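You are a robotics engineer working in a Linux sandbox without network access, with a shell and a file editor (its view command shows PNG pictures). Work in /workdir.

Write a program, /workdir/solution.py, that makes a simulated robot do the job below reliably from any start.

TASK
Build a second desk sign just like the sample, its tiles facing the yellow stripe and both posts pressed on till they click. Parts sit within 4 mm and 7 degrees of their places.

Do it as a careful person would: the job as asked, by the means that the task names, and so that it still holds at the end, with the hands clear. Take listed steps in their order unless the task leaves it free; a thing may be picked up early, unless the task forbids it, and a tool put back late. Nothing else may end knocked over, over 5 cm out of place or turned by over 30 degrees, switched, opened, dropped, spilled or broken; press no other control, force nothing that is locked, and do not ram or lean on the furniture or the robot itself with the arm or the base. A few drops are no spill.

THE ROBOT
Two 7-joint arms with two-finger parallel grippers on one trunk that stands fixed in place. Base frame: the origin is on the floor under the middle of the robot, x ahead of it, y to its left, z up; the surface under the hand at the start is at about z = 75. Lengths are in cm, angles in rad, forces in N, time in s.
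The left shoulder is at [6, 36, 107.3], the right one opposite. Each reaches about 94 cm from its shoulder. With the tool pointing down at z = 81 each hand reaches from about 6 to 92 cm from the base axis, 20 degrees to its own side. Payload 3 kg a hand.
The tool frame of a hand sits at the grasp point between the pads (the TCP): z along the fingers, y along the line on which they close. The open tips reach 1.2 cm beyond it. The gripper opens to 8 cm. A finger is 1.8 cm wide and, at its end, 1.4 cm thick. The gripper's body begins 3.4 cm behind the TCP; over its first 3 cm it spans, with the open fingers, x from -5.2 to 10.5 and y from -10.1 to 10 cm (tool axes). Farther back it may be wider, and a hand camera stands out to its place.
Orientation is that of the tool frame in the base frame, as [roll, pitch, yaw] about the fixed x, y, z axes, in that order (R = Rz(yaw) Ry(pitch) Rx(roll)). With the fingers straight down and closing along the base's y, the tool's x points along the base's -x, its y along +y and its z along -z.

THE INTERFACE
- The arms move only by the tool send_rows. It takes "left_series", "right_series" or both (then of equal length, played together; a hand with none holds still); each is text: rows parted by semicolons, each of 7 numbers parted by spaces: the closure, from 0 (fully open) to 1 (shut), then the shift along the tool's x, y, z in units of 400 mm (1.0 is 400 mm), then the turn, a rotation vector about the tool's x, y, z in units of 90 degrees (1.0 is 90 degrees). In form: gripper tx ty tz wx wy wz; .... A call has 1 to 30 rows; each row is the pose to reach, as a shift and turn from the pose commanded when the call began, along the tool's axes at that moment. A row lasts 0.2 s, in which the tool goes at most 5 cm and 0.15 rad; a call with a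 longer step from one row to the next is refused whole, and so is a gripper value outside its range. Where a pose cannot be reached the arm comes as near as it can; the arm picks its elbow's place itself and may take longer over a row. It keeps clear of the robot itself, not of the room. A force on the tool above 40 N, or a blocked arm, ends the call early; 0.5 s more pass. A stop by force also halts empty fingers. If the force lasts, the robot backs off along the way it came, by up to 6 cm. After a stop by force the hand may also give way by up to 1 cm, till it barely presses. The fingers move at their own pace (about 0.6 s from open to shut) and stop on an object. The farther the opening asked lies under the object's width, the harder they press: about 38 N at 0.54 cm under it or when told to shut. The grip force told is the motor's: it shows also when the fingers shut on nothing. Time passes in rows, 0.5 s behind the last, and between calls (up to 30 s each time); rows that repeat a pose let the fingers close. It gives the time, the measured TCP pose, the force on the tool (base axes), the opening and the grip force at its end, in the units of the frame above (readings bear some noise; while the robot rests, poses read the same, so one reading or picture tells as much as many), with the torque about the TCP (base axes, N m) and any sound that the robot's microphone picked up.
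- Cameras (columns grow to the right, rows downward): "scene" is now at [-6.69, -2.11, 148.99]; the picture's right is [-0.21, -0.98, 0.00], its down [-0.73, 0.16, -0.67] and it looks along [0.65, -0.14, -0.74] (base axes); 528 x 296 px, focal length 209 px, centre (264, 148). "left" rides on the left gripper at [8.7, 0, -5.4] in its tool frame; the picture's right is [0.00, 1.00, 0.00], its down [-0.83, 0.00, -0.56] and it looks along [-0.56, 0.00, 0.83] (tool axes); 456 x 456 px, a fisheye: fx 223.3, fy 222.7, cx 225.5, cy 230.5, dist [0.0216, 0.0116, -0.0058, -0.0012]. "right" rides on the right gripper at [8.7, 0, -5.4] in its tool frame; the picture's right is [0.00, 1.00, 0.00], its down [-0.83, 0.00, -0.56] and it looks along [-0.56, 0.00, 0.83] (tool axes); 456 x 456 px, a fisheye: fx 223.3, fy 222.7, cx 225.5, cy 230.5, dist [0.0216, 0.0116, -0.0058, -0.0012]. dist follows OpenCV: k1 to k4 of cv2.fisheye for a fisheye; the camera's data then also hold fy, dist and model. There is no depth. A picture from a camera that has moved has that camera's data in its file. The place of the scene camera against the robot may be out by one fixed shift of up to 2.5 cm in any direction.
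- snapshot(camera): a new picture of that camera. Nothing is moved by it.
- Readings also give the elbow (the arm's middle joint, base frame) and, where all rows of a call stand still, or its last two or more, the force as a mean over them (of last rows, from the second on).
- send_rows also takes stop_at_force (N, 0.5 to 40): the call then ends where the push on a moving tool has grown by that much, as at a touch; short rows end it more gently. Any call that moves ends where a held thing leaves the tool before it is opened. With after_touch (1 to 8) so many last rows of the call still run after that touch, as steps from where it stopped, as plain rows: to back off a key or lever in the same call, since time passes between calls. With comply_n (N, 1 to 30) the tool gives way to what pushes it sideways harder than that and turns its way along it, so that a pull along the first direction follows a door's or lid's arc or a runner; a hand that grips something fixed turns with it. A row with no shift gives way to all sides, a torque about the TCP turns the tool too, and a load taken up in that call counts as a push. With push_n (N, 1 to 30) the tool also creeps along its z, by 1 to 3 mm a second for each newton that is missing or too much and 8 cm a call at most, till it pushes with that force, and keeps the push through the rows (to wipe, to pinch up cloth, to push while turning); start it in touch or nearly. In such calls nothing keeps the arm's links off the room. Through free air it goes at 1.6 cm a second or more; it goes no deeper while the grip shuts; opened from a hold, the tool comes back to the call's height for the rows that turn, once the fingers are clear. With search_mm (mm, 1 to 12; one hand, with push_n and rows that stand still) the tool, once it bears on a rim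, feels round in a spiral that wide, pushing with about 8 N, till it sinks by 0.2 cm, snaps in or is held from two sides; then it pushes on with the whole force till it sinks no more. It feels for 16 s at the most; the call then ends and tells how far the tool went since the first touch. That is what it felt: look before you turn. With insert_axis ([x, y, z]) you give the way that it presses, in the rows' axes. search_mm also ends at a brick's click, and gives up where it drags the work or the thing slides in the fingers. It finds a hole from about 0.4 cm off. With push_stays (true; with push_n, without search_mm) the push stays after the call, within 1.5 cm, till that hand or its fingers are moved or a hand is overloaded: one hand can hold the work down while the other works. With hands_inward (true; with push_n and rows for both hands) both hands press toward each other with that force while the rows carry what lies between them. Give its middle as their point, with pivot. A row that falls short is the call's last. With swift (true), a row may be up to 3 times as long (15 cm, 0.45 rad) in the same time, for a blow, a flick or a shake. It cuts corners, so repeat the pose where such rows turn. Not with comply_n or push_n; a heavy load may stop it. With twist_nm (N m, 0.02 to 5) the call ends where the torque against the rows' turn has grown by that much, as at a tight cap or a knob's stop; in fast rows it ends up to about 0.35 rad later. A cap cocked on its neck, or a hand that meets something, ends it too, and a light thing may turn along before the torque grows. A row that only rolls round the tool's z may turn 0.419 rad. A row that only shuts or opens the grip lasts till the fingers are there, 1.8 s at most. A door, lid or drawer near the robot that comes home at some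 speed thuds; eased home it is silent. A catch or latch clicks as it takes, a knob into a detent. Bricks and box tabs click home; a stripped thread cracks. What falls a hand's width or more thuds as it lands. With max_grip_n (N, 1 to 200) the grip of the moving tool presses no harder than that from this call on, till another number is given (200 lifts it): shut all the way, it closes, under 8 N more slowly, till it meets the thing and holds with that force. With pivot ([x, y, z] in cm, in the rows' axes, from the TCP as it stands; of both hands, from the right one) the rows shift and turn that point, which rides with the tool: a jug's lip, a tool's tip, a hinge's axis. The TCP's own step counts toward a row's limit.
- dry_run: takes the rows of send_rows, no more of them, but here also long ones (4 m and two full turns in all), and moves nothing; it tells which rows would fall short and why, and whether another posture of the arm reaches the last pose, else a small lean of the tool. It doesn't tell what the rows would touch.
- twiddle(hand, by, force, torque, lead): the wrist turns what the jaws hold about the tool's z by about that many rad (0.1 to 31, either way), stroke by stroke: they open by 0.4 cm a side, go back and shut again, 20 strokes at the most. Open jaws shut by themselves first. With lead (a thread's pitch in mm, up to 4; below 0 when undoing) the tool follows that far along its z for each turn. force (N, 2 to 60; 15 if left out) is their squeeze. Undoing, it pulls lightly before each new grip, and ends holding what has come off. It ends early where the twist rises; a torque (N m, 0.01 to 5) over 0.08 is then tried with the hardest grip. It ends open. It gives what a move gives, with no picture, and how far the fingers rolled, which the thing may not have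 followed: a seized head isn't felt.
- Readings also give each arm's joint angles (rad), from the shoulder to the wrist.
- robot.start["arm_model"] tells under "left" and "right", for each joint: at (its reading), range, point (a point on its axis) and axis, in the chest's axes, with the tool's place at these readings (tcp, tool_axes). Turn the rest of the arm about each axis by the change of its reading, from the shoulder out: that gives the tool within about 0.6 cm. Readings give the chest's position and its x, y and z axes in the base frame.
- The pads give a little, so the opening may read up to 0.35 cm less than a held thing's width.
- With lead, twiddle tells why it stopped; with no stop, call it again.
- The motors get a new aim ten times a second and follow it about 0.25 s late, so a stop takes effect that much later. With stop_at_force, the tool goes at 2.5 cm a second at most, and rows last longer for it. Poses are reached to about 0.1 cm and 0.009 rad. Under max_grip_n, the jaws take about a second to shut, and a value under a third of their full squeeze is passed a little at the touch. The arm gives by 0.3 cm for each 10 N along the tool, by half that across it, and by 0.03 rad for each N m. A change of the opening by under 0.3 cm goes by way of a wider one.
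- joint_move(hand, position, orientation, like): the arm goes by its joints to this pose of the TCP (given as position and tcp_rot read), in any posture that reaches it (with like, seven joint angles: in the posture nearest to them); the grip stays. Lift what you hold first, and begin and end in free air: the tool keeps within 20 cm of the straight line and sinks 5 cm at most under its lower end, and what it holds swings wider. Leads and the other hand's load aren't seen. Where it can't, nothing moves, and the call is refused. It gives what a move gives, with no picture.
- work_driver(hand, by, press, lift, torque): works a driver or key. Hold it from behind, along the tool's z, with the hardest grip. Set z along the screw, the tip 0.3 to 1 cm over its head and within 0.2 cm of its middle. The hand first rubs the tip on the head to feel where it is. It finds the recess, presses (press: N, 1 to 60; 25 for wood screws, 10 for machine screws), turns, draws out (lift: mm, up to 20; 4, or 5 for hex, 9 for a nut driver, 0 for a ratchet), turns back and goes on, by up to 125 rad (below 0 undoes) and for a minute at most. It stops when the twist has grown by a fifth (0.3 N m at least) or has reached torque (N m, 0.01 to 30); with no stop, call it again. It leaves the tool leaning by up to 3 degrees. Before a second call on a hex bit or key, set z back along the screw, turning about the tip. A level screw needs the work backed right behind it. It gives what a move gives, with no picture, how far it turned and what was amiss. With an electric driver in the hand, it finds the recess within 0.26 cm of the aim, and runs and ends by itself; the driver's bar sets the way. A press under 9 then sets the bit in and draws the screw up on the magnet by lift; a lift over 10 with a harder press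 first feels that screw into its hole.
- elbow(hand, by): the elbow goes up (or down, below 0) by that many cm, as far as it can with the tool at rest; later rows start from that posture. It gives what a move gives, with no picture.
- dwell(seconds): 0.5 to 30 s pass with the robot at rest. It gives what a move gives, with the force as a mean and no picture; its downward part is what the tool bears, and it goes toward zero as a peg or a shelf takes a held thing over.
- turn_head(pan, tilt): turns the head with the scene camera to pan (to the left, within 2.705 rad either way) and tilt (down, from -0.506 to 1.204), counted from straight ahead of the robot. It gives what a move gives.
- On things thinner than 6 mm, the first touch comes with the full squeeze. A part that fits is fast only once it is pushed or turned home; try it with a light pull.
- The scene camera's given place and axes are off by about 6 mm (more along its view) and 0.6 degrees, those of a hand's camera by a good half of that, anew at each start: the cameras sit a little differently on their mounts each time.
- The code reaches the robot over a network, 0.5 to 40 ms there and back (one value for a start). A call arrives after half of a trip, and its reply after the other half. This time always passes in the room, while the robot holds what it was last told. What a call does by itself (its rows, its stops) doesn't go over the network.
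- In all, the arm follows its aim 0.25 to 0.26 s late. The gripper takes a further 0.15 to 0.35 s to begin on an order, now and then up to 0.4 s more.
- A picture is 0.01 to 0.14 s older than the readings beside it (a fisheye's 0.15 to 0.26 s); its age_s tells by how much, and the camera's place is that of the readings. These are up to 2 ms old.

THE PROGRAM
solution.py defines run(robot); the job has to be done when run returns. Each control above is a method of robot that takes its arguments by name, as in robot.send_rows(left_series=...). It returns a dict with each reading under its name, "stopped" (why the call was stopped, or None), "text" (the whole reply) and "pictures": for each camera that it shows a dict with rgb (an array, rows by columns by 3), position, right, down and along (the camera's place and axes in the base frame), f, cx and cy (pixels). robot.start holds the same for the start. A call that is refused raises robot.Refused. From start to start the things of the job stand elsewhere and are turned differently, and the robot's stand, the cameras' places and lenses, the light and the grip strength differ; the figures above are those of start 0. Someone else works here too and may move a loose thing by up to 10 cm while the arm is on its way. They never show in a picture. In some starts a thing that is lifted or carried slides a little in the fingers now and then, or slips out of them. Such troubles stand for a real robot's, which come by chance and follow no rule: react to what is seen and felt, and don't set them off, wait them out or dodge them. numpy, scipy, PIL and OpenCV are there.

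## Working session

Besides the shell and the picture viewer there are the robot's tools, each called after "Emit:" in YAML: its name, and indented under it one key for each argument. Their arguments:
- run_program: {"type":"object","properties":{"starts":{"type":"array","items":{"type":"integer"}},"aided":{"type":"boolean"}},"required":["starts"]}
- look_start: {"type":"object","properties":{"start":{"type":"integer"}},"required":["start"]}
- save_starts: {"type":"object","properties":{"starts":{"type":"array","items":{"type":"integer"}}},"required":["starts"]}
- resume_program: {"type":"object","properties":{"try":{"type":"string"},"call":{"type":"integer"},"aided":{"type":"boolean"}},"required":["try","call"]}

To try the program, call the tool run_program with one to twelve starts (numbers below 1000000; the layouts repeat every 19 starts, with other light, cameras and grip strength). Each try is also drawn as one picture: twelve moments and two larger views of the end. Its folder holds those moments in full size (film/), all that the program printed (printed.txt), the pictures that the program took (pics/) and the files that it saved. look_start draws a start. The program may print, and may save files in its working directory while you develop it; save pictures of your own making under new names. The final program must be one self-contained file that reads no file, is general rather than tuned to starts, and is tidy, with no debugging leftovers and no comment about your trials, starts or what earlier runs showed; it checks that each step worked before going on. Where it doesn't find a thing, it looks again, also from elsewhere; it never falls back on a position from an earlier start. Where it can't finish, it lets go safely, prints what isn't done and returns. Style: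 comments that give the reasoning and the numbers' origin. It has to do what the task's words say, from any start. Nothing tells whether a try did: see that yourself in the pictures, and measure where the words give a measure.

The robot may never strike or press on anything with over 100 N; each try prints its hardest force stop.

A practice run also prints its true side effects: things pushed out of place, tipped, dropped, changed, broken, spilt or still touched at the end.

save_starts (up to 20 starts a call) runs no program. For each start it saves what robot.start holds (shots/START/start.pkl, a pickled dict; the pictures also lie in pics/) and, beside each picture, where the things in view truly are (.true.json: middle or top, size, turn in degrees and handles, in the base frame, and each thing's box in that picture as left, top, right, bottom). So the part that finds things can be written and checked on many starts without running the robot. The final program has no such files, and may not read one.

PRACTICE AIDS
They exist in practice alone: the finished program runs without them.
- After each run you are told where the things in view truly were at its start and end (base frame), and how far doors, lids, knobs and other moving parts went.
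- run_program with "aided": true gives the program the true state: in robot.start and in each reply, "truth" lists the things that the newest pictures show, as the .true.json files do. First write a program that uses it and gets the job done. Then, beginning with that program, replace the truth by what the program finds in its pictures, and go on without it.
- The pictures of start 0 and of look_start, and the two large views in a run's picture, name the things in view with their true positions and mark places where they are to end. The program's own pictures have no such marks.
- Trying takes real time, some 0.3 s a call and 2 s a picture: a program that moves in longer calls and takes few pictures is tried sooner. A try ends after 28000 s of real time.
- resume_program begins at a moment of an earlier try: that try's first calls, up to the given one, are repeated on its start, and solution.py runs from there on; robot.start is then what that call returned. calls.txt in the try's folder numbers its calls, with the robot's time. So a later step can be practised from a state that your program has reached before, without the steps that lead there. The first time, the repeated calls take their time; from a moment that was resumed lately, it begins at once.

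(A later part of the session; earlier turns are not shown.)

```bash
cd /workdir/dev; cat m3_hand.py m4_find.py
```

```text
# --------------------------------------------------------------------------
# One arm
# --------------------------------------------------------------------------

class Hand:
    """Moves one arm and keeps track of the pose that was last commanded."""

    def __init__(self, robot, name):
        self.robot, self.name = robot, name
        self.side = 1 if name == "left" else -1
        self.model = {k: np.array(v) for k, v in robot.start["arm_model"][name].items()}
        self.chest = np.array(robot.start["chest position"])
        self.shoulder = self.chest + self.model["point"][0]
        self.reply = robot.start
        self.closure, self.load, self.parked = 0.0, None, False
        self.sounds, self.stop, self.slacks = [], None, {}
        self.camera_fix = np.zeros(6)
        self.aim = self.measured()
        self.stance = Stance(self.aim.p, self.near_yaw(self.aim.p, bearing(-self.aim.R[:, 0])))

    def read(self, what):
        return self.reply[f"{self.name}_{what}"]

    def force(self):
        return np.array(self.read("contact_force"))

    def measured(self):
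        return Pose(self.read("position"), Rotation.from_euler("xyz", self.read("tcp_rot")).as_matrix())

    def near_yaw(self, p, yaw):
        """The yaw, by whole turns, that lies nearest the middle of the last joint's range."""
        middle = bearing(p - self.shoulder) - 0.78 * self.side
        return middle + wrap(yaw - middle)

    def forward(self, q):
        """Tool pose, joint points and joint axes at the joint angles q."""
        frame, points, axes = Pose(self.chest), [], []
        for point, axis, change in zip(self.model["point"], self.model["axis"], q - self.model["at"]):
            points.append(frame.out(point))
            axes.append(frame.R @ axis)
            R = turn(axis * change)
            frame = frame * Pose(point - R @ point, R)
        return frame * Pose(self.model["tcp"], self.model["tool_axes"].T), np.array(points), np.array(axes)

    def slack(self, stance):
        """How freely the arm takes a stance with its elbow up: the least distance of a joint
        from its stop or of the elbow from being straight (rad); below 0 if it can't."""
        key = (*np.rint(2 * stance.p), round(30 * wrap(stance.facing)), round(50 * stance.pitch))
        if key not in self.slacks:
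            # The wrist, 20.7 cm behind the TCP, gets 81 cm from the shoulder at most.
            near = np.linalg.norm(stance.out(-20.7 * EZ) - self.shoulder) < 81.5
            self.slacks[key] = self.solve(stance) if near else -1.0
        return self.slacks[key]

    def solve(self, stance):
        """The slack, by damped Newton steps from a posture with the elbow up."""
        azimuth = bearing(stance.p - self.shoulder)
        yaw = self.near_yaw(stance.p, stance.facing)
        q = np.array([-self.side * azimuth, 0.4, 0.0, 1.8, 0.0, 0.95, self.side * (yaw - azimuth)])
        for _ in range(30):
            tool, points, axes = self.forward(q)
            # Lengths count in units of 30 cm, so that they weigh about as much as angles.
            miss = np.r_[(stance.p - tool.p) / 30, turn_of(stance.R @ tool.R.T)]
            if np.linalg.norm(miss) < 2e-3:
                low, high = self.model["range"].T
                # The elbow is straight at 0.47 rad; the wrist housing is 6.5 cm in radius.
                return min((q - low).min(), (high - q).min(), q[3] - 0.47, (points[5, 2] - DESK - 13) / 10)
            J = np.vstack([np.cross(axes, tool.p - points).T / 30, axes.T])
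            J[:, 2] *= 0.2
            step = J.T @ np.linalg.solve(J @ J.T + 1e-3 * np.eye(6), miss)
            step[2] *= 0.2
            q = q + step / max(1.0, np.abs(step).max() / 0.5)
        return -1.0

    def reaches(self, stance, spare=0.15):
        return self.slack(stance) > spare

    def within_reach(self, stance):
        """The stance, drawn toward the shoulder as far as needed; None if that doesn't help."""
        inward = unit((self.shoulder - stance.p) * FLAT)
        return next((s for s in (stance.moved(d * inward) for d in np.arange(0, 30, 1.5)) if self.reaches(s)), None)

    def play(self, poses, **options):
        """Send tool poses as rows, in the units of send_rows."""
        rows, self.parked = [], False
        for pose in poses:
            step = self.aim.inverse() * pose
            rows.append(" ".join(f"{v:.6f}" for v in [self.closure, *step.p / 40, *turn_of(step.R) / (np.pi / 2)]))
        self.reply = self.robot.send_rows(**{f"{self.name}_series": ";".join(rows)}, **options)
        self.sounds.append(self.reply.get("heard") or "")
        self.stop = self.reply["stopped"] or next((k for k in self.reply if "out of reach" in k), None)
        # After a stop the command lies where the tool got to.
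        self.aim = self.measured() if self.stop else poses[-1]
        now = Stance.of(self.aim)
        self.stance = Stance(now.p, self.stance.facing + wrap(now.facing - self.stance.facing), now.pitch)
        if self.load and self.closure == 1 and self.read("opening") < 0.3:
            self.load = None
            raise Trouble(f"a part slipped out of the {self.name} hand")

    def move(self, goal, pace=4.0, guard=None):
        """Go straight to a stance, `pace` cm a row at most. With a guard (N) it ends at a
        touch and returns True; without one, a stop is trouble."""
        start, yaw = self.stance, self.near_yaw(goal.p, goal.facing)
        shift, spin, tilt = goal.p - self.aim.p, yaw - start.facing, goal.pitch - start.pitch
        rows = max(np.linalg.norm(shift) / pace, np.hypot(spin, tilt) / 0.13)
        # Free moves start and end softly (top speed 1.5 times the mean) and rest for two rows,
        # which brings the tool within 0.5 mm and lets the late picture catch up.
        share = np.linspace(0, 1, max(1, int(np.ceil(rows * (1.0 if guard else 1.5)))) + 1)[1:]
        if not guard:
            share = np.r_[share ** 2 * (3 - 2 * share), 1, 1]
        path = [Stance(self.aim.p + t * shift, start.facing + t * spin, start.pitch + t * tilt) for t in share]
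        while path:
            # A call takes 30 rows; less than half a turn keeps its rotation vectors unambiguous.
            part = [s for s in path[:30] if abs(s.facing - self.stance.facing) < 2.6]
            path = path[len(part):]
            self.play(part, **({"stop_at_force": guard} if guard else {}))
            if guard and self.reply["stopped"]:
                return True
            if self.stop:
                raise Trouble(f"the {self.name} arm was stopped: {self.stop}")
        return False

    def shift(self, by, **options):
        return self.move(self.stance.moved(by), **options)

    def set_opening(self, width, **options):
        """Open or shut the fingers (cm) and return the opening that they came to."""
        self.closure = float(np.clip(1 - width / 8, 0, 1))
        self.play([self.aim], **options)
        return self.read("opening")

    def anchor(self):
        """At rest in free air, take the reading for the command: the next move then makes up
        for what the arm sags or lags."""
        self.aim = self.measured()

    def settle(self, goal):
        """Go to a stance and correct what is left, down to the noise of the readings."""
        for _ in range(3):
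            self.move(goal)
            self.anchor()
            if np.linalg.norm(self.aim.p - goal.p) < 0.05:
                break

    def look(self):
        self.anchor()
        picture = self.robot.snapshot(camera=self.name)["pictures"][self.name]
        return View(picture, self)


# --------------------------------------------------------------------------
# The foot. Its frame lies on the desk under its middle: x along the slot, to the right
# for one who reads the sign, and y away from the stripe.
# --------------------------------------------------------------------------

STRIPE = np.array([0.0, -2.17, 1.0])
STUD_X = 9.9
LEVEL_FREEDOM = np.array([2.0, 2.0, 0.0, 0.0, 0.0, 0.1])


def stripe_outlines(eye):
    lines = loop(STRIPE + np.array([[-9.98, 0.68, 0], [9.98, 0.68, 0], [9.98, -0.68, 0], [-9.98, -0.68, 0]]))
    # From behind, the ridge hides the stripe's inner edge. The short ends get more points.
    hidden = eye[1] > -1.2 + 0.2 * (eye[2] - 2)
    return [Outline("yellow", lines[2:3] if hidden else lines[::2], 0.6), Outline("yellow", lines[1::2], 0.25)]


def slot_outlines(eye):
    return [Outline("metal", [([-8.5, y, 2], [8.5, y, 2]) for y in (-0.65, 0.65, 1.2)]
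                    + [([-10, 3.2, 1], [10, 3.2, 1])], 1.0)]


def find_stripes(views):
    """Poses of the feet whose yellow stripes (20 x 1.4 cm) show at nearly full length."""
    plan, guesses = Plan(WORK_LOW, WORK_HIGH, 0.2), []
    for view in views:
        # The stripe's yellow is about 0.85, that of wood 0.4.
        yellow, seen = view.sample(view.shades["yellow"], plan.at(DESK + 1))
        yellow = seen & (yellow > 0.55)
        labels, count = ndimage.label(yellow)
        for i in range(count):
            xy = plan.xy[labels == i + 1]
            if len(xy) < 60:
                continue
            # Lettering cuts the stripe in two, so take in all the yellow on this piece's line.
            for _ in range(2):
                way = np.linalg.svd(xy - xy.mean(0), full_matrices=False)[2][0]
                off = plan.xy[yellow] - xy.mean(0)
                xy = plan.xy[yellow][(np.abs(off @ way) < 16) & (np.abs(off @ [way[1], -way[0]]) < 1.1)]
            along = xy @ way
            if 17 < np.ptp(along) < 22 and 0.4 < len(xy) * plan.cell ** 2 / np.ptp(along) < 1.9:
                middle = xy.mean(0) + way * ((along.min() + along.max()) / 2 - along.mean())
                guesses.append((abs(np.ptp(along) - 20) + gap(view.camera.p, middle) / 20, middle, bearing(way)))
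    feet = []
    for _, middle, yaw in sorted(guesses, key=first):
        if all(gap(foot.out(STRIPE), middle) > 4 for foot in feet):
            sides = [Pose.level([*middle, DESK + 1], y) * Pose(-STRIPE) for y in (yaw, yaw + np.pi)]
            feet.append(max(sides, key=lambda foot: ridge_evidence(views, foot)))
    return feet


def ridge_evidence(views, foot):
    """How much lengthwise pattern there is where this pose has the ridge, its slot and any
    tiles; on the stripe's other side there is plain desk."""
    x, y = np.meshgrid(np.arange(-8.5, 9), np.arange(-0.9, 1.6, 0.1), indexing="ij")
    points, evidence = foot.out(np.dstack([x, y, 0 * x + 2])), []
    for view in views:
        values, seen = view.sample(view.shades["metal"], points)
        if seen.all(1).sum() > 6 and gap(view.camera.p, foot.p) < 32:
            across = np.median(values[seen.all(1)], axis=0)
            evidence.append(min(np.abs(np.diff(across)).sum(), 1.0) + 2 * max(0, 0.6 - across.mean()))
    return np.mean(evidence or [0])


def tiles_stand_in(views, foot):
    """How dark the four tile places of a foot look (0 for desk, 0.7 for tiles)."""
    x, z = np.meshgrid(np.arange(-8.5, 9), [2.8, 4.0, 5.2])
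    points = foot.out(np.dstack([x, 0 * x, z]))
    facing = [view for view in views if abs(unit(foot.into(view.camera.p))[1]) > 0.35]
    return np.nanmean(np.r_[mean_over(facing or views, lambda view: view.shades["dark"], points).ravel(), 0])


# --------------------------------------------------------------------------
# Posts and tiles: dark convex bodies. A post's frame is in the middle of its black body,
# z toward the pin. A tile's is in its middle, with the foot's axes once it is in place.
# --------------------------------------------------------------------------

HALF = {"post": np.array([0.8, 0.8, 1.8]), "tile": np.array([2.2, 0.4, 2.8]), "rail": np.array([11.2, 1.1, 0.8])}
BODY = {"post": np.r_[ring(1.8 * EZ, 0.8), ring(-1.8 * EZ, 0.8)], "tile": corners(-HALF["tile"], HALF["tile"])}
BOARD = 1.2  # the height of the post board, and of the tile holder's floor

# Points that must look dark: on a tile, those clear of its print and of the holder's slot.
CORE = {"post": np.array([[x, y, z] for x, y in ((0.4, 0), (-0.4, 0), (0, 0.4), (0, -0.4)) for z in (-1.3, 0, 1.3)]),
        "tile": np.array([[x, 0, z] for x in (-1.8, 1.8) for z in (-1.4, 0, 1.2, 2.3)] + [[-0.6, 0, 2.3], [0.6, 0, 2.3]])}
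RIM = {"post": np.r_[ring(EZ, 1.5, 6), ring(-EZ, 1.5, 6), [2.9 * EZ, -2.9 * EZ]],
       "tile": np.array([[x, y, z] for x in (-1.5, 1.5) for y in (-1.2, 1.2) for z in (-1, 2)]
                        + [[x, 0, z] for x in (-2.9, 2.9) for z in (-1, 0.5, 2)] + [[x, 0, 3.5] for x in (-1.5, 1.5)])}


class Part:
    def __init__(self, kind, pose, score=1.0):
        self.kind, self.pose, self.score = kind, pose, score
        self.seat = None  # for a tile, the name of the seat that its print calls for

    @property
    def upright(self):
        return self.pose.R[2, 2] > 0.97

    @property
    def bottom(self):
        return self.pose.out(BODY[self.kind])[:, 2].min()

    def overlaps(self, other):
        """Whether two dark parts would share their space, so that only one of them is real."""
        return any((np.abs(a.pose.into(b.pose.out(CORE[b.kind]))) < HALF[a.kind] + 0.25).all(1).any()
                   or np.linalg.norm(a.pose.p - b.pose.p) < 1.4 for a, b in ((self, other), (other, self)))

    def outlines(self, eye):
        if self.kind == "tile" and self.upright and 0.5 < self.bottom - DESK < 1.7:
            # It stands in a slot, which hides its lowest centimetre.
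            lines = silhouette(np.maximum(BODY["tile"], [-9, -9, -1.6]), eye)
            return [Outline("dark", [(a, b) for a, b in lines if max(a[2], b[2]) > 0])]
        return [Outline("dark", silhouette(BODY[self.kind], eye))]

    def refine(self, views, reaches=(6, 4, 2.5, 1.5)):
        """Fit the pose anew; the score tells how well the outline and the dark inside agree."""
        views = nearest(views, self.pose.p, 6)
        if len(views) < 2:
            self.score = 0.0
            return self
        freedom = [1, 1, 0, 0, 0, 0.3] if self.upright else [1, 1, 1, 0.2, 0.2, 0.2]
        self.pose = fit(views, self.pose, self.outlines, freedom, reaches)
        inside = np.nan_to_num(mean_over(views, lambda view: view.black, self.pose.out(CORE[self.kind]))).mean()
        self.score = support(views, self.pose, self.outlines) * min(1, inside / 0.8) ** 2
        if not -0.3 < self.bottom - DESK < 2.5:
            self.score *= 0.5
        return self


def nearest(views, point, count):
    """The closest views that have a point in sight."""
    showing = [view for view in views if view.sees(view.project(point))]
    return sorted(showing, key=lambda view: np.linalg.norm(view.camera.p - point))[:count]


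# How a part may rest: its turn from upright, the height of what it rests on, and into how
# many steps half a turn about the vertical is parted for the first guess.
IN_HOLDER = [(0 * EZ, BOARD, 24)]
RESTS = {"post": [(tip * EX, floor, count) for tip, count in ((0, 1), (np.pi / 2, 8)) for floor in (0, BOARD)],
         "tile": IN_HOLDER + [(0 * EZ, 0, 24), (np.pi / 2 * EY, 0, 24), (np.pi / 2 * EX, 0, 12), (np.pi / 2 * EX, BOARD, 12)]}


def find_dark_parts(views, kind, rests, low, high, allowed=lambda xy: True):
    """Posts or tiles in a region, the best first. Space that looks dark from all sides gives
    first guesses; each is then fitted to the pictures and must earn its score there."""
    plan, levels = Plan(low, high, 0.3), np.arange(DESK - 1.2, DESK + 8.5, 0.4)
    hull = np.array([np.nan_to_num(mean_over(views, lambda view: view.black, plan.at(z), 2)) if z > DESK
                     else np.zeros(plan.shape) for z in levels]) ** 2
    seeds = plan.at(0)[(hull.max(0) > 0.5) & allowed(plan.xy)]

    def darkness(points):
        level = np.clip(np.rint((points[:, 2] - levels[0]) / 0.4).astype(int), 0, len(levels) - 1)
        return hull[(level, *plan.cells(seeds[:, None] + points))].mean(1)

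    guesses = []
    for tip, floor, count in rests:
        rest = Pose((DESK + floor + np.abs(turn(tip)[2]) @ HALF[kind]) * EZ, turn(tip))
        poses = [Pose.level(0 * EZ, yaw) * rest for yaw in np.arange(count) * np.pi / count]
        merit = np.array([darkness(pose.out(CORE[kind])) - 0.7 * darkness(pose.out(RIM[kind])) for pose in poses])
        taken = []
        for i in np.argsort(-merit.max(0)):
            if merit[:, i].max() < 0.3:
                break
            if all(gap(seeds[i], other) > 1.5 for other in taken):
                taken.append(seeds[i])
                guesses.append((merit[:, i].max(), Pose(seeds[i]) * poses[merit[:, i].argmax()]))
    guesses.sort(key=first, reverse=True)
    parts = []
    for part in sorted((Part(kind, pose).refine(views) for _, pose in guesses[:80]), key=lambda part: -part.score):
        if part.score > 0.3 and not any(part.overlaps(other) for other in parts):
            parts.append(part)
    return parts


def pin_up(views, post):
    """Turn a lying post's frame so that z points at the end with the pin, which is shiny: a
    narrow streak on the axis, lighter or darker than both of its sides."""
    def pin(sign):
        on, streaks = np.array([[0, 0, sign * z] for z in (2.2, 2.6, 3.0, 3.4)]), []
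        for view in nearest(views, post.pose.p, 6):
            eye = unit(post.pose.into(view.camera.p))
            # From the other end the body would hide these points.
            if sign * eye[2] > -0.35:
                aside = 0.6 * unit(np.cross(eye, EZ))
                left, middle, right = (view.sample(view.shades["metal"], post.pose.out(on + k * aside))[0] for k in (-1, 0, 1))
                streaks += list(np.abs(middle - np.median([left, middle, right], axis=0)))
        return np.mean(streaks or [0.05])

    if pin(-1) > pin(1):
        post.pose = post.pose.nudged([0, 0, 0, np.pi, 0, 0])


# --------------------------------------------------------------------------
# The print on the tiles
# --------------------------------------------------------------------------

PLACES = (-6.75, -2.25, 2.25, 6.75)  # along the 18 cm slot
SEATED = 3.8                         # height of a tile's middle in the foot

# A grid over the print, 1 mm fine, from the underline to above the figures.
FACE = np.array([[[x, -0.4, z] for x in np.arange(-20, 21) / 10] for z in np.arange(22, -21, -1) / 10])
HALF_TURNS = [Pose(0 * EZ, turn(np.pi * axis)) for axis in (0 * EZ, EZ, EY, EX)]


def faces(views, pose):
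    """The front of a tile as the two views that resolve it best show it. White and yellow
    print are both light in red."""
    shown = []
    for view in views:
        uv = view.project(pose.out(FACE))
        if pose.into(view.camera.p)[1] < -2 and view.sees(uv[8:]).all():
            stretch = np.linalg.svd([uv[0, -1] - uv[0, 0], uv[-1, 0] - uv[0, 0]])[1][1]
            shown.append((stretch, cv2.GaussianBlur(1 - pick_up(view.shades["dark"], uv), (0, 0), 1.0)))
    shown.sort(key=first, reverse=True)
    return [face for stretch, face in shown[:2] if stretch > max(10, 0.7 * shown[0][0])]


def likeness(these, those, top):
    """The best correlation of two sets of faces, allowing a shift of 3 mm. Rows above `top`
    are left out."""
    return max([cv2.matchTemplate(a[top - 3:], b[top:-3, 3:-3], cv2.TM_CCOEFF_NORMED).max()
                for a in these for b in those if a.std() > 0.04] or [0])


def facing_front(views, pose, print_, top=3):
    """Of the four ways to lay a frame in a tile, the one that shows this print upright."""
    scored = [(likeness(faces(views, pose * flip), print_, top), pose * flip) for flip in HALF_TURNS]
    return max(scored, key=first)


def match_tiles(views, sample, tiles):
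    """The tile for each place of the sample, from left to right, and how well it matches. The
    chosen tiles' frames are turned to have the print in front."""
    # The sample's rail hides its tiles from 1 cm above their middle (row 12) upward.
    prints = [faces(views, sample * Pose([x, 0, SEATED])) for x in PLACES]
    scores = np.array([[[likeness(faces(views, tile.pose * flip), print_, 12) for flip in HALF_TURNS[:2]]
                        for tile in tiles] for print_ in prints])
    matches = []
    for place, i in zip(*linear_sum_assignment(-scores.max(2))):
        tiles[i].pose = tiles[i].pose * HALF_TURNS[scores[place, i].argmax()]
        matches.append((tiles[i], scores[place, i].max()))
    return matches


# --------------------------------------------------------------------------
# The rail. Its frame is in its middle, x along it, z along its two holes.
# --------------------------------------------------------------------------

BODY["rail"] = corners(-HALF["rail"], HALF["rail"])


class Rail(Part):
    def __init__(self, pose):
        super().__init__("rail", pose)

    def outlines(self, eye):
        """The long edges, the short ones and the holes of the faces that are turned to the eye."""
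        half, lines = HALF["rail"], [[], [], []]
        for a, b in ((a, b) for a in BODY["rail"] for b in BODY["rail"] if np.sum(a != b) == 1 and np.all(a <= b)):
            # A face seen at a grazing angle is too narrow to show two edges.
            if np.any((a == b) & (eye * np.sign(a) - half > 0.15 * np.linalg.norm(eye - (a + b) / 2 * [0, 1, 1]))):
                lines[int(a[0] == b[0])].append((a, b))
        top = np.sign(eye[2])
        for x in (-STUD_X, STUD_X):
            hole = np.array([x, 0, top * half[2]])
            if top * unit(eye - hole)[2] > 0.3:
                lines[2] += loop(ring(hole, 0.4, 12)[::int(top)])
        return [Outline(shade, group, spacing)
                for shade, group, spacing in zip(("metal", "metal", "dark"), lines, (0.8, 0.3, 1)) if group]

    def refine(self, views, reaches=(5, 3, 2, 1.5)):
        views = nearest(views, self.pose.p, 6)
        if len(views) < 2:
            self.score = 0.0
            return self
        self.pose = fit(views, self.pose, self.outlines, [1, 1, 1, 0.02, 0.08, 0.08], reaches)
        # The ends and the holes tell the rail from other long edges, so each group counts alike.
        groups = [support(views, self.pose, lambda eye: self.outlines(eye)[i:i + 1]) for i in range(3)]
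        self.score = np.mean(groups) * (1 if -0.3 < self.bottom - DESK < 2.5 else 0.5)
        return self


def groove_evidence(views, pose):
    """Lengthwise bands on the rail's +z face, in the view that faces it best. The groove makes
    them; the plain face only shades off evenly."""
    x, y = np.meshgrid(np.arange(-8, 8.1, 0.5), np.linspace(-0.8, 0.8, 17), indexing="ij")
    points, best = pose.out(np.dstack([x, y, 0 * x + HALF["rail"][2]])), (0, None)
    for view in views:
        values, seen = view.sample(view.shades["metal"], points)
        eye = pose.into(view.camera.p)
        if seen.all(1).sum() > 12:
            across = np.median(values[seen.all(1)], axis=0)
            bands = np.std(across - np.polyval(np.polyfit(y[0], across, 2), y[0])) / across.mean()
            best = max(best, (eye[2] / (eye @ eye), bands), key=first)
    return best[1]


def find_rails(views, low, high, allowed):
    """Rails in a region, the best first. A guess is two long parallel edges with grey between."""
    plan, guesses = Plan(low, high, 0.2), []
    for top in (1.6, 2.3, 2.9, 3.6):
        points, edges, grey, count = plan.at(DESK + top), 0, 0, 0
        for view in views:
            rgb, seen = view.sample(view.rgb, points)
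            seen = seen & (np.linalg.norm(points - view.camera.p, axis=-1) < 48)
            slope = np.gradient(rgb[..., 1])
            # With its angle doubled, a slope points the same way whichever side is lighter.
            slope = (slope[0] + 1j * slope[1]) ** 2
            edges = edges + seen * slope / (np.abs(slope) + 0.025 ** 2)
            grey = grey + seen * ((np.ptp(rgb, axis=-1) < 0.2) & (rgb[..., 1] > 0.5))
            count = count + seen
        edges, grey = edges / (count + 1), grey / np.maximum(count, 1) * allowed(plan.xy)
        size = int(np.hypot(*plan.shape))
        for yaw in np.radians(np.arange(0, 180, 2)):
            # Look at the plan turned so that this direction runs down its rows.
            M = turn(yaw * EZ)[1::-1, 1::-1]
            M = np.c_[M, np.array(plan.shape[::-1]) / 2 - M @ [size / 2, size / 2]]
            layers = np.dstack([(-edges * np.exp(-2j * yaw)).real, grey]).astype(np.float32)
            layers = cv2.blur(cv2.warpAffine(layers, M, (size, size), flags=cv2.WARP_INVERSE_MAP + cv2.INTER_LINEAR), (1, 111))
            for reach, R in ((5.5, np.eye(3)), (4, turn(np.pi / 2 * EX))):
                rim = [np.roll(layers[..., 0], -int(np.floor(k * reach)), axis=1) for k in (1, -1)]
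                merit = (np.minimum(*rim) + 0.25 * sum(rim)) * layers[..., 1] ** 2
                row, column = np.unravel_index(merit.argmax(), merit.shape)
                xy = plan.low + plan.cell * (M @ [column, row, 1])[::-1]
                z = DESK + top - np.abs(R[2]) @ HALF["rail"]
                if z > DESK + 0.7:
                    guesses.append((merit.max(), Pose.level([*xy, z], yaw) * Pose(0 * EZ, R)))
    guesses.sort(key=first, reverse=True)
    return sorted((Rail(pose).refine(views) for _, pose in guesses[:24]), key=lambda rail: -rail.score)
```

```bash
cd /workdir/dev; cat m5_room.py m6_work.py
```

```text
# --------------------------------------------------------------------------
# Keeping clear of things
# --------------------------------------------------------------------------

# Each thing as boxes in its own frame. The sample bears a card, up to 10.4 cm.
FLANGE = ((-11.2, -3.2, 0), (11.2, 3.2, 1))
BOXES = {"post": [((-0.7, -0.7, -1.8), (0.7, 0.7, 1.8)), ((-0.35, -0.35, 1.8), (0.35, 0.35, 3.7))],
         "tile": [(-HALF["tile"], HALF["tile"])],
         "rail": [(-HALF["rail"], HALF["rail"])],
         "foot": [FLANGE, ((-11.2, -1.2, 0), (11.2, 1.2, 2)),
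                  *[((x - 0.35, -0.35, 0), (x + 0.35, 0.35, 3)) for x in (-STUD_X, STUD_X)]],
         "sample": [FLANGE, ((-11.2, -1.2, 0), (11.2, 1.2, 7.5)), ((-7, -0.6, 0), (7, 0.6, 10.4))]}


def lattice(low, high, spacing=1.3):
    """Points that fill a box."""
    axes = [np.linspace(a, b, int(np.ceil((b - a) / spacing)) + 1) for a, b in zip(low, high)]
    return np.stack(np.meshgrid(*axes), -1).reshape(-1, 3)


BULK = {kind: np.concatenate([lattice(*box) for box in boxes]) for kind, boxes in BOXES.items()}

# The hand behind its fingers, in the tool frame, measured in pictures of it and grown by 2 mm:
# the body, a box on one side, the camera and its bracket on the other, and the wrist.
HAND = np.concatenate([lattice((-2.4, -10.1, -3.3), (2.4, 10.1, -3.3)), lattice((-2.4, -10.1, -11), (2.4, 10.1, -7), 4),
                       lattice((-5.3, -1.8, -8.3), (-2.9, 1.8, -4.5), 1.9), lattice((2.4, -2, -6.2), (11.1, 2, -6.2)),
                       lattice((7.3, -2, -5.1), (9.7, 2, -5.1)), lattice((11.1, -2, -8.6), (11.1, 2, -7.4)),
                       lattice((-4.5, -4.5, -14), (4.5, 4.5, -11), 3), lattice((-6.5, -6.5, -32), (6.5, 6.5, -18), 4.5)])


def hand_points(opening):
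    """The hand with its fingers, which spread toward their roots."""
    finger = np.array([[x, opening / 2 + y, z] for x in (-0.9, 0, 0.9)
                       for y, z in ((0, 1.2), (0.7, 1.2), (1.4, 1.2), (1.6, -0.8), (2.4, -2), (3.3, -3.3))])
    return np.concatenate([HAND, finger, finger * [1, -1, 1]])


def filled(mask):
    """A mask's convex hull."""
    return cv2.fillConvexPoly(np.zeros(mask.shape, np.uint8), cv2.convexHull(cv2.findNonZero(mask.astype(np.uint8))), 1) > 0


class Room:
    """How high things stand on the desk. The job's parts are drawn in from their shapes; all
    else is what the pictures show that is not plain desk."""

    def __init__(self, views, sample, parts):
        self.plan = plan = Plan(WORK_LOW, WORK_HIGH, 0.25)

        def agreed(image_of, z):
            images = {view: image_of(view).astype(np.float32) for view in views}
            return np.nan_to_num(mean_over(views, images.get, plan.at(DESK + z), 2)) > 0.7

        # Wood (the board, the holder) and patterned things (a tape roll, cables) are low.
        striped = self.draw(np.zeros(plan.shape), [part for part in parts if part.kind in ("foot", "sample")]) > 0
        wood = agreed(lambda view: view.rgb[..., 0] > 1.4 * view.rgb[..., 2], BOARD) & ~striped
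        labels, count = ndimage.label(ndimage.binary_closing(wood, iterations=8))
        for i in range(count):
            wood |= filled(labels == i + 1)
        rough = agreed(lambda view: cv2.morphologyEx(view.shades["metal"], cv2.MORPH_GRADIENT, np.ones((5, 5))) > 0.15, 0.6)
        # Dark or blue things are as high as they look so from all sides, counted from the desk up.
        height, standing = BOARD * (wood | ndimage.binary_opening(rough, iterations=2)), True
        for z in np.arange(1.0, 10):
            standing &= agreed(lambda view: (view.black > 0) | (view.rgb[..., 2] > 1.5 * view.rgb[..., 0]), z)
            height[standing] = z + 1
        drawn = ndimage.maximum_filter(self.draw(np.zeros(plan.shape), parts), 17) > 0
        # Between the things that lie on the desk there is desk, and so there is next to them
        # as far as it is as light as the desk. In front of them, dark is the floor or the robot.
        x, y = plan.xy[..., 0], plan.xy[..., 1]
        span = filled(drawn | wood & (y > sample.p[1]))
        light = agreed(lambda view: np.abs(view.shades["metal"] - 1.05) < 0.2, 0)
        self.desk = ndimage.binary_erosion(span | light & ndimage.binary_dilation(span, iterations=32), iterations=8)
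        self.fixed = DESK + np.where(drawn | (x < x[span].min() + 3), BOARD * wood, height)
        # A grey screen, 20 cm high, parts this desk from the next; it shows too little to be
        # measured, so the corner to the right of the sample is left alone altogether.
        self.fixed[(x > sample.p[0] - 22) & (y < sample.p[1] - 14.5)] = DESK + 20

    def draw(self, heights, parts, margin=0.0):
        for part in parts:
            for box in BOXES[part.kind]:
                points = part.pose.out(corners(*box))
                shadow = np.zeros(heights.shape, np.uint8)
                cv2.fillConvexPoly(shadow, cv2.convexHull(np.c_[self.plan.cells(points)[::-1]].astype(np.int32)), 1)
                heights[shadow > 0] = np.maximum(heights[shadow > 0], points[:, 2].max() + margin)
        return heights

    def relief(self, parts):
        return Relief(self, self.draw(self.fixed.copy(), parts, 0.1))


class Relief:
    """The room's heights with a given set of parts in it, widened by three safety margins."""

    MARGINS = (1.5, 0.5, 0.0)

    def __init__(self, room, heights):
        self.room, self.plan = room, room.plan
        discs = [cv2.getStructuringElement(cv2.MORPH_ELLIPSE, (2 * round(m / room.plan.cell) + 1,) * 2) for m in self.MARGINS]
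        self.widened = [cv2.dilate(heights, disc) for disc in discs]

    def lift(self, points, margin=0):
        """How far the points would have to rise to be above everything."""
        return (self.widened[margin][self.plan.cells(points)] - points[:, 2]).max()

    def tightness(self, points):
        """0 where the points are clear by the widest margin, and so on; 3 where they aren't."""
        return next((i for i in range(3) if self.lift(points, i) <= 0.01), 3)

    def bare(self, kind, pose):
        """Whether a part would stand on nothing but desk, with room around it."""
        points = pose.out(BULK[kind]) * FLAT + DESK * EZ
        return self.lift(points) <= 0 and self.room.desk[self.plan.cells(points)].all()


# --------------------------------------------------------------------------
# Ways to take hold of a part
# --------------------------------------------------------------------------

class Grip:
    """A stance at a part, the part's width between the pads there, and a cost for whatever
    makes it less sure than a plain grip from above."""

    def __init__(self, part, stance, width, cost=0.0, spare=1.8):
        self.stance, self.width, self.cost = stance, width, cost + 3 * abs(stance.pitch) + (spare < 1.5)
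        self.part, self.origin, self.opening = part, part.pose, min(8.0, width + spare)
        self.held = squared(part.kind, stance.inverse() * part.pose)

    def stance_for(self, pose):
        return Stance.of(pose * self.held.inverse())


def squared(kind, held):
    """A part's pose in the tool frame once the pads have centred it and lie flat on it."""
    across = held.R[:, np.abs(held.R[1]).argmax()]
    if kind == "post" and abs(held.R[1, 2]) < 0.7:
        across = unit(EY - held.R[1, 2] * held.R[:, 2])
    return Pose(held.p * [1, 0, 1], turn(np.cross(across * np.sign(across[1]), EY)) @ held.R)


# Fingertips reach 1.2 cm beyond the TCP and are 1.8 cm wide.
def tip_depth(pitch):
    return 1.2 * np.cos(pitch) + 0.9 * abs(np.sin(pitch))


LEANS = (0.0, -0.17, 0.17, -0.33, 0.33)  # leaning gains reach, or room for the hand's body


def grips_from_above(part):
    p, R, grips = part.pose.p, part.pose.R, []
    if part.kind == "post" and part.upright:
        # Pads on the upper half of the body; higher still, the hand clears the tiles.
        return [Grip(part, Stance(p + up * EZ, yaw, lean), 1.6, cost) for up, cost in ((1.0, 0), (1.6, 1.5))
                for yaw in np.radians(np.arange(0, 360, 15)) for lean in LEANS]
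    if part.kind == "tile" and part.upright:
        # The top 2.6 cm, so that the hand passes over the posts and the other tiles.
        return [Grip(part, Stance(p + 1.4 * EZ, part.pose.yaw + flip, lean), 0.8)
                for flip in (0, np.pi) for lean in LEANS]
    if part.kind == "foot":
        # The ridge near its middle, for the foot weighs 11 N.
        return [Grip(part, Stance(part.pose.out([x, 0, 1.15 + tip_depth(lean)]), part.pose.yaw + flip, lean), 2.4, abs(x))
                for x in (0, -1, 1) for flip in (0, np.pi) for lean in LEANS]
    half = HALF[part.kind]
    if part.kind == "post":
        # Lying: across the body, or from the bottom to the pin's end.
        way = unit(R[:, 2] * FLAT)
        across = np.cross(EZ, way)
        holds = [(p + x * way, across, 1.6, abs(x)) for x in (0, -0.9, 0.9)]
        holds += [(p + 0.95 * way + y * across, way, 5.5, 2 + abs(y)) for y in (0, -0.5, 0.5)]
    elif part.kind == "tile":
        a, b = np.argsort(np.abs(R[2]))[:2]
        holds = [(p + x * R[:, j], R[:, i], 2 * half[i], abs(x)) for i, j in ((a, b), (b, a))
                 for x in np.array([0, -0.6, 0.6]) * half[j]]
    else:
        i = 1 + np.abs(R[2, 1:]).argmin()
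        # The farther out it is held, the more the rail's weight tries to turn it in the pads.
        holds = [(p + x * R[:, 0], R[:, i], 2 * half[i], x * x / 5) for x in np.arange(-7, 7.1)]
    thick = 0.8 if part.kind == "post" else half[np.abs(R[2]).argmax()]
    for at, across, width, cost in holds:
        # The tips go 1.3 cm down the part's sides, or to 1.5 mm above what it lies on.
        for depth, extra in ((min(1.3, 2 * thick - 0.15), 0), (min(0.8, thick + 0.1), 2.5))[:1 + (part.kind == "rail")]:
            for flip in (-np.pi / 2, np.pi / 2):
                # A steep lean takes the hand's body past the end of a tall neighbour.
                for lean in LEANS + (0.6, 0.85):
                    stance = Stance(at + (thick - depth + tip_depth(lean)) * EZ, bearing(across) + flip, lean)
                    grips += [Grip(part, stance, width, cost + extra, spare) for spare in (1.8, 0.9)]
    return grips


def grips_to_raise(part, rise):
    """Grips for standing a part up, so that its level axis `rise` points up. The hand leans
    over that end by 50 degrees, which just keeps it off the desk, and ends leaning by 40 the
    other way, which just keeps the camera off it."""
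    p, way = part.pose.p, unit(rise * FLAT)
    half = np.abs(part.pose.R.T @ np.c_[rise, np.cross(EZ, way), EZ]).argmax(0)
    length, width, thick = (1.8, 0.8, 0.8) if part.kind == "post" else HALF["tile"][half]
    end = p + (1.5 if part.kind == "post" else length - 1.1) * rise
    tips = max(0.12 - thick, thick - 2.4)
    return [Grip(part, Stance(end + (tips + tip_depth(lean)) * EZ, bearing(way), lean), 2 * width, -2.6, spare)
            for lean in (0.87,) for spare in (1.8, 1.0)]


def stood_up(part, rise):
    """The part's axes once `rise` points up."""
    axis = np.cross(rise, EZ)
    return turn(unit(axis) * np.arctan2(np.linalg.norm(axis), rise[2])) @ part.pose.R


class Move:
    """A plan: this hand takes this grip and brings the part to the target, in the way `how`."""

    def __init__(self, hand, grip, target, cost, how):
        self.hand, self.grip, self.target, self.cost, self.how = hand, grip, target, cost, how


def cheapest(moves):
    return min(filter(None, moves), key=lambda move: move.cost, default=None)


def best_move(hands, relief, grips, targets, how="put", worst=2):
    """The cheapest way for one of the hands to take a part with one of the grips and put it at
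    one of the targets (pairs of cost and pose), clear of everything and within reach."""
    def strain(stance, opening):
        tight = relief.tightness(stance.out(hand_points(opening)))
        return (0, 1.5, 5, np.inf)[tight] if tight <= worst else np.inf

    def effort(hand, stance):
        # A middling wrist and a bent elbow leave room for looking and for corrections.
        slack = hand.slack(stance)
        return 4 * max(0, 0.7 - slack) + 2 * max(0, 0.35 - slack) ** 0.5 if slack > 0.12 else np.inf

    best = Move(None, None, None, np.inf, how)
    for cost, grip in sorted(((grip.cost + strain(grip.stance, grip.opening), grip) for grip in grips), key=first):
        for hand in hands:
            taking = cost + 0.8 * hand.parked + effort(hand, grip.stance) if cost < best.cost - 0.2 else np.inf
            for extra, target in targets:
                if not taking + extra < best.cost - 0.2:
                    continue
                stance = grip.stance_for(target)
                total = taking + extra + strain(stance, grip.width + 1.0)
                total += 0.3 * abs(hand.near_yaw(stance.p, stance.facing) - hand.near_yaw(grip.stance.p, grip.stance.facing))
                total += effort(hand, stance) if total < best.cost else 0
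                if total < best.cost:
                    best = Move(hand, grip, target, total, how)
    return best if best.hand else None


# --------------------------------------------------------------------------
# Looking at parts and handling them
# --------------------------------------------------------------------------

HIGH = DESK + 28  # above everything on the desk, the screen included
SURE = {"post": 0.5, "tile": 0.4, "rail": 0.5}  # the least score of a part that is really there


class Bench:
    """The two hands and what is known about the things on the desk."""

    def __init__(self, robot):
        self.robot = robot
        self.hands = [Hand(robot, "left"), Hand(robot, "right")]
        self.room = self.foot = self.sample = None
        self.loose = []    # posts, tiles and the rail, as long as they lie about
        self.mounted = {}  # seat name: the part there, with its pose in the foot's frame

    def parts(self):
        return [self.sample, self.foot, *self.loose,
                *[Part(part.kind, self.foot.pose * part.pose) for part in self.mounted.values()]]

    def relief(self, without=None):
        held = [hand.load.part for hand in self.hands if hand.load]
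        return self.room.relief([part for part in self.parts() if part is not without and part not in held])

    def rise_needed(self, hand, relief, stance):
        """How far a stance must be raised for the hand and its load to pass freely. An empty
        hand stays above any loose part, wherever someone may have put it."""
        points = hand_points(8 * (1 - hand.closure) if hand.load is None else hand.load.width)
        if hand.load:
            points = np.r_[points, hand.load.held.out(BULK[hand.load.part.kind])]
        points = stance.out(points)
        return max(relief.lift(points) + 1.2, DESK + (4 if hand.load else 8) - points[:, 2].min())

    def travel(self, hand, goal):
        """Go up as far as the way requires and across, to the stance or as near above it as is
        free. The other hand makes room first."""
        for other in self.hands:
            if other is not hand:
                self.park(other)
        self.cross(hand, goal)

    def cross(self, hand, goal):
        start, relief = hand.stance, self.relief()
        spin = hand.near_yaw(goal.p, goal.facing) - start.facing
        way = [Stance(start.p + t * (goal.p - start.p), start.facing + t * spin, start.pitch + t * (goal.pitch - start.pitch))
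               for t in np.linspace(0, 1, 3 + int(gap(start.p, goal.p) / 2 + 8 * abs(spin)))]
        needs = [s.p[2] + self.rise_needed(hand, relief, s) for s in way]
        stances = [start.at_height(max(*needs, start.p[2])), goal.at_height(max(*needs, goal.p[2])),
                   goal.at_height(max(needs[-1], goal.p[2]))]
        for stance in stances:
            if stance is stances[1] or abs(stance.p[2] - hand.stance.p[2]) > 0.3:
                hand.move(stance)

    def park(self, hand):
        rest = Stance([40, 45 * hand.side, HIGH + 1], 0)
        if not hand.parked:
            self.cross(hand, rest) if self.room else hand.move(rest)
        hand.parked = True

    def look_from(self, hand, stances):
        views = []
        for stance in filter(None, map(hand.within_reach, stances)):
            self.travel(hand, stance)
            views.append(hand.look())
        return views

    def nearest_hand(self, point):
        return min(self.hands, key=lambda hand: gap(hand.shoulder, point))

    def inspect(self, hand, part, stance):
        """Measure a part from both sides and from above, just before it is taken."""
        hand.closure = 0.3
        across, p = stance.R[:, 1], part.pose.p
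        over = Stance(p + 7.5 * EZ, stance.facing, min(stance.pitch, 0))
        views = self.look_from(hand, [over.moved(d * across) for d in (-7, 7, 0)])
        if part is self.foot:
            self.locate_foot(views)
            return views
        part.refine(views)
        if part.kind in RESTS:
            # From afar, the way in which it rests may have been mistaken.
            for other in find_dark_parts(views, part.kind, RESTS[part.kind], p - 5, p + 5, lambda xy: np.linalg.norm(xy - p[:2], axis=-1) < 2.5):
                if other.score > part.score + 0.1 and gap(other.pose.p, p) < 3:
                    part.pose, part.score = other.pose, other.score
        if part.score < SURE[part.kind]:
            raise Trouble(f"a {part.kind} is not where it was seen")
        return views

    def locate_foot(self, views):
        """Fit the foot anew; where it has been moved, find it again."""
        def confirmed(guess):
            pose = fit(views, guess, stripe_outlines, LEVEL_FREEDOM)
            # The long edges alone would pass a foot that was moved along itself.
            long_edges, ends = (support(views, pose, lambda eye: stripe_outlines(eye)[i:i + 1]) for i in (0, 1))
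            if long_edges > 0.5 and ends > 0.35:
                self.foot.pose = pose
                return True

        if not confirmed(self.foot.pose) and not any(confirmed(pose) for pose in find_stripes(views)
                                                     if gap(pose.p, self.sample.pose.p) > 6):
            raise Trouble("the foot is not where it was seen")

    def look_at_foot(self, hand, facing, pitch=0.0):
        """Two views from the stripe's side, which between them show both of its ends."""
        places = sorted((self.foot.pose.out([x, -7.5, 12]) for x in (-4, 4)), key=lambda p: gap(p, hand.stance.p))
        views = self.look_from(hand, [Stance(p, facing, pitch) for p in places])
        load = hand.load
        self.locate_foot([view.without(view.tool.out(load.held.out(BULK[load.part.kind]))) if load else view for view in views])
        return views

    def descend(self, hand, stance, clear):
        """Lower open fingers to a stance, feeling their way over the last `clear` cm."""
        self.travel(hand, stance)
        hand.settle(stance.moved(clear * EZ))
        if hand.move(stance, pace=0.3, guard=4):
            if hand.stance.p[2] > stance.p[2] + 0.4:
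                raise Trouble("the fingers met something on their way down")
            hand.shift(0.1 * EZ)
        else:
            hand.settle(stance)

    def pick(self, move):
        hand, grip = move.hand, move.grip
        part, stance = grip.part, grip.stance
        hand.closure = 1 - grip.opening / 8
        top = part.pose.out(BULK[part.kind])[:, 2].max()
        self.descend(hand, stance, top + 0.5 + tip_depth(stance.pitch) - stance.p[2])
        grip.held = squared(part.kind, hand.measured().inverse() * part.pose)
        # The pads give, so the opening reads up to 3.5 mm under the part's width.
        if not -0.4 < hand.set_opening(0) - grip.width < 0.25:
            hand.set_opening(grip.opening)
            raise Trouble(f"the fingers did not close on the {part.kind} as they should")
        hand.load = grip
        hand.shift(1.5 * EZ, pace=0.6)

    def let_go(self, hand):
        width, hand.load = hand.load.width, None
        hand.set_opening(width + 1.0)
        hand.shift(3 * EZ, pace=1.0)

    def put_down(self, hand, target):
        """Set the load on the desk. It may have slid, so the last 3 cm go by touch."""
        part, stance = hand.load.part, hand.load.stance_for(target)
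        self.travel(hand, stance)
        hand.move(stance.moved(3 * EZ))
        if not hand.move(stance.moved(-1.2 * EZ), pace=0.2, guard=3):
            raise Trouble(f"the {part.kind} met no desk to rest on")
        part.pose = target
        self.let_go(hand)

    def spots(self, part, R, relief):
        """Bare places where a part may rest with the axes R, turned any way about the vertical.
        The best lie near it, within easy reach of both hands, and apart from tall things."""
        up = R[:, np.abs(R[2]).argmax()] * np.sign(R[2, np.abs(R[2]).argmax()])
        rest = Pose(0 * EZ, turn(np.cross(up, EZ)) @ R)
        height = DESK - rest.out(BULK[part.kind])[:, 2].min()
        apart = ndimage.distance_transform_edt(relief.widened[2] < DESK + 2.5) * relief.plan.cell
        spots = []
        for yaw in np.radians(np.arange(0, 360, 30)):
            free = []
            for x, y in np.mgrid[40:80:2.5, -35:31:2.5].reshape(2, -1).T:
                pose = Pose.level([x, y, height], yaw) * rest
                if relief.bare(part.kind, pose):
                    crowded = max(0, 11 - apart[relief.plan.cells(pose.out(BULK[part.kind]))].min())
                    free.append((gap(pose.p, (57, 3)) / 8 + gap(pose.p, part.pose.p) / 25 + crowded / 2, pose))
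            spots += sorted(free, key=first)[:8]
        spots.sort(key=first)
        return [(cost - spots[0][0], pose) for cost, pose in spots]
```

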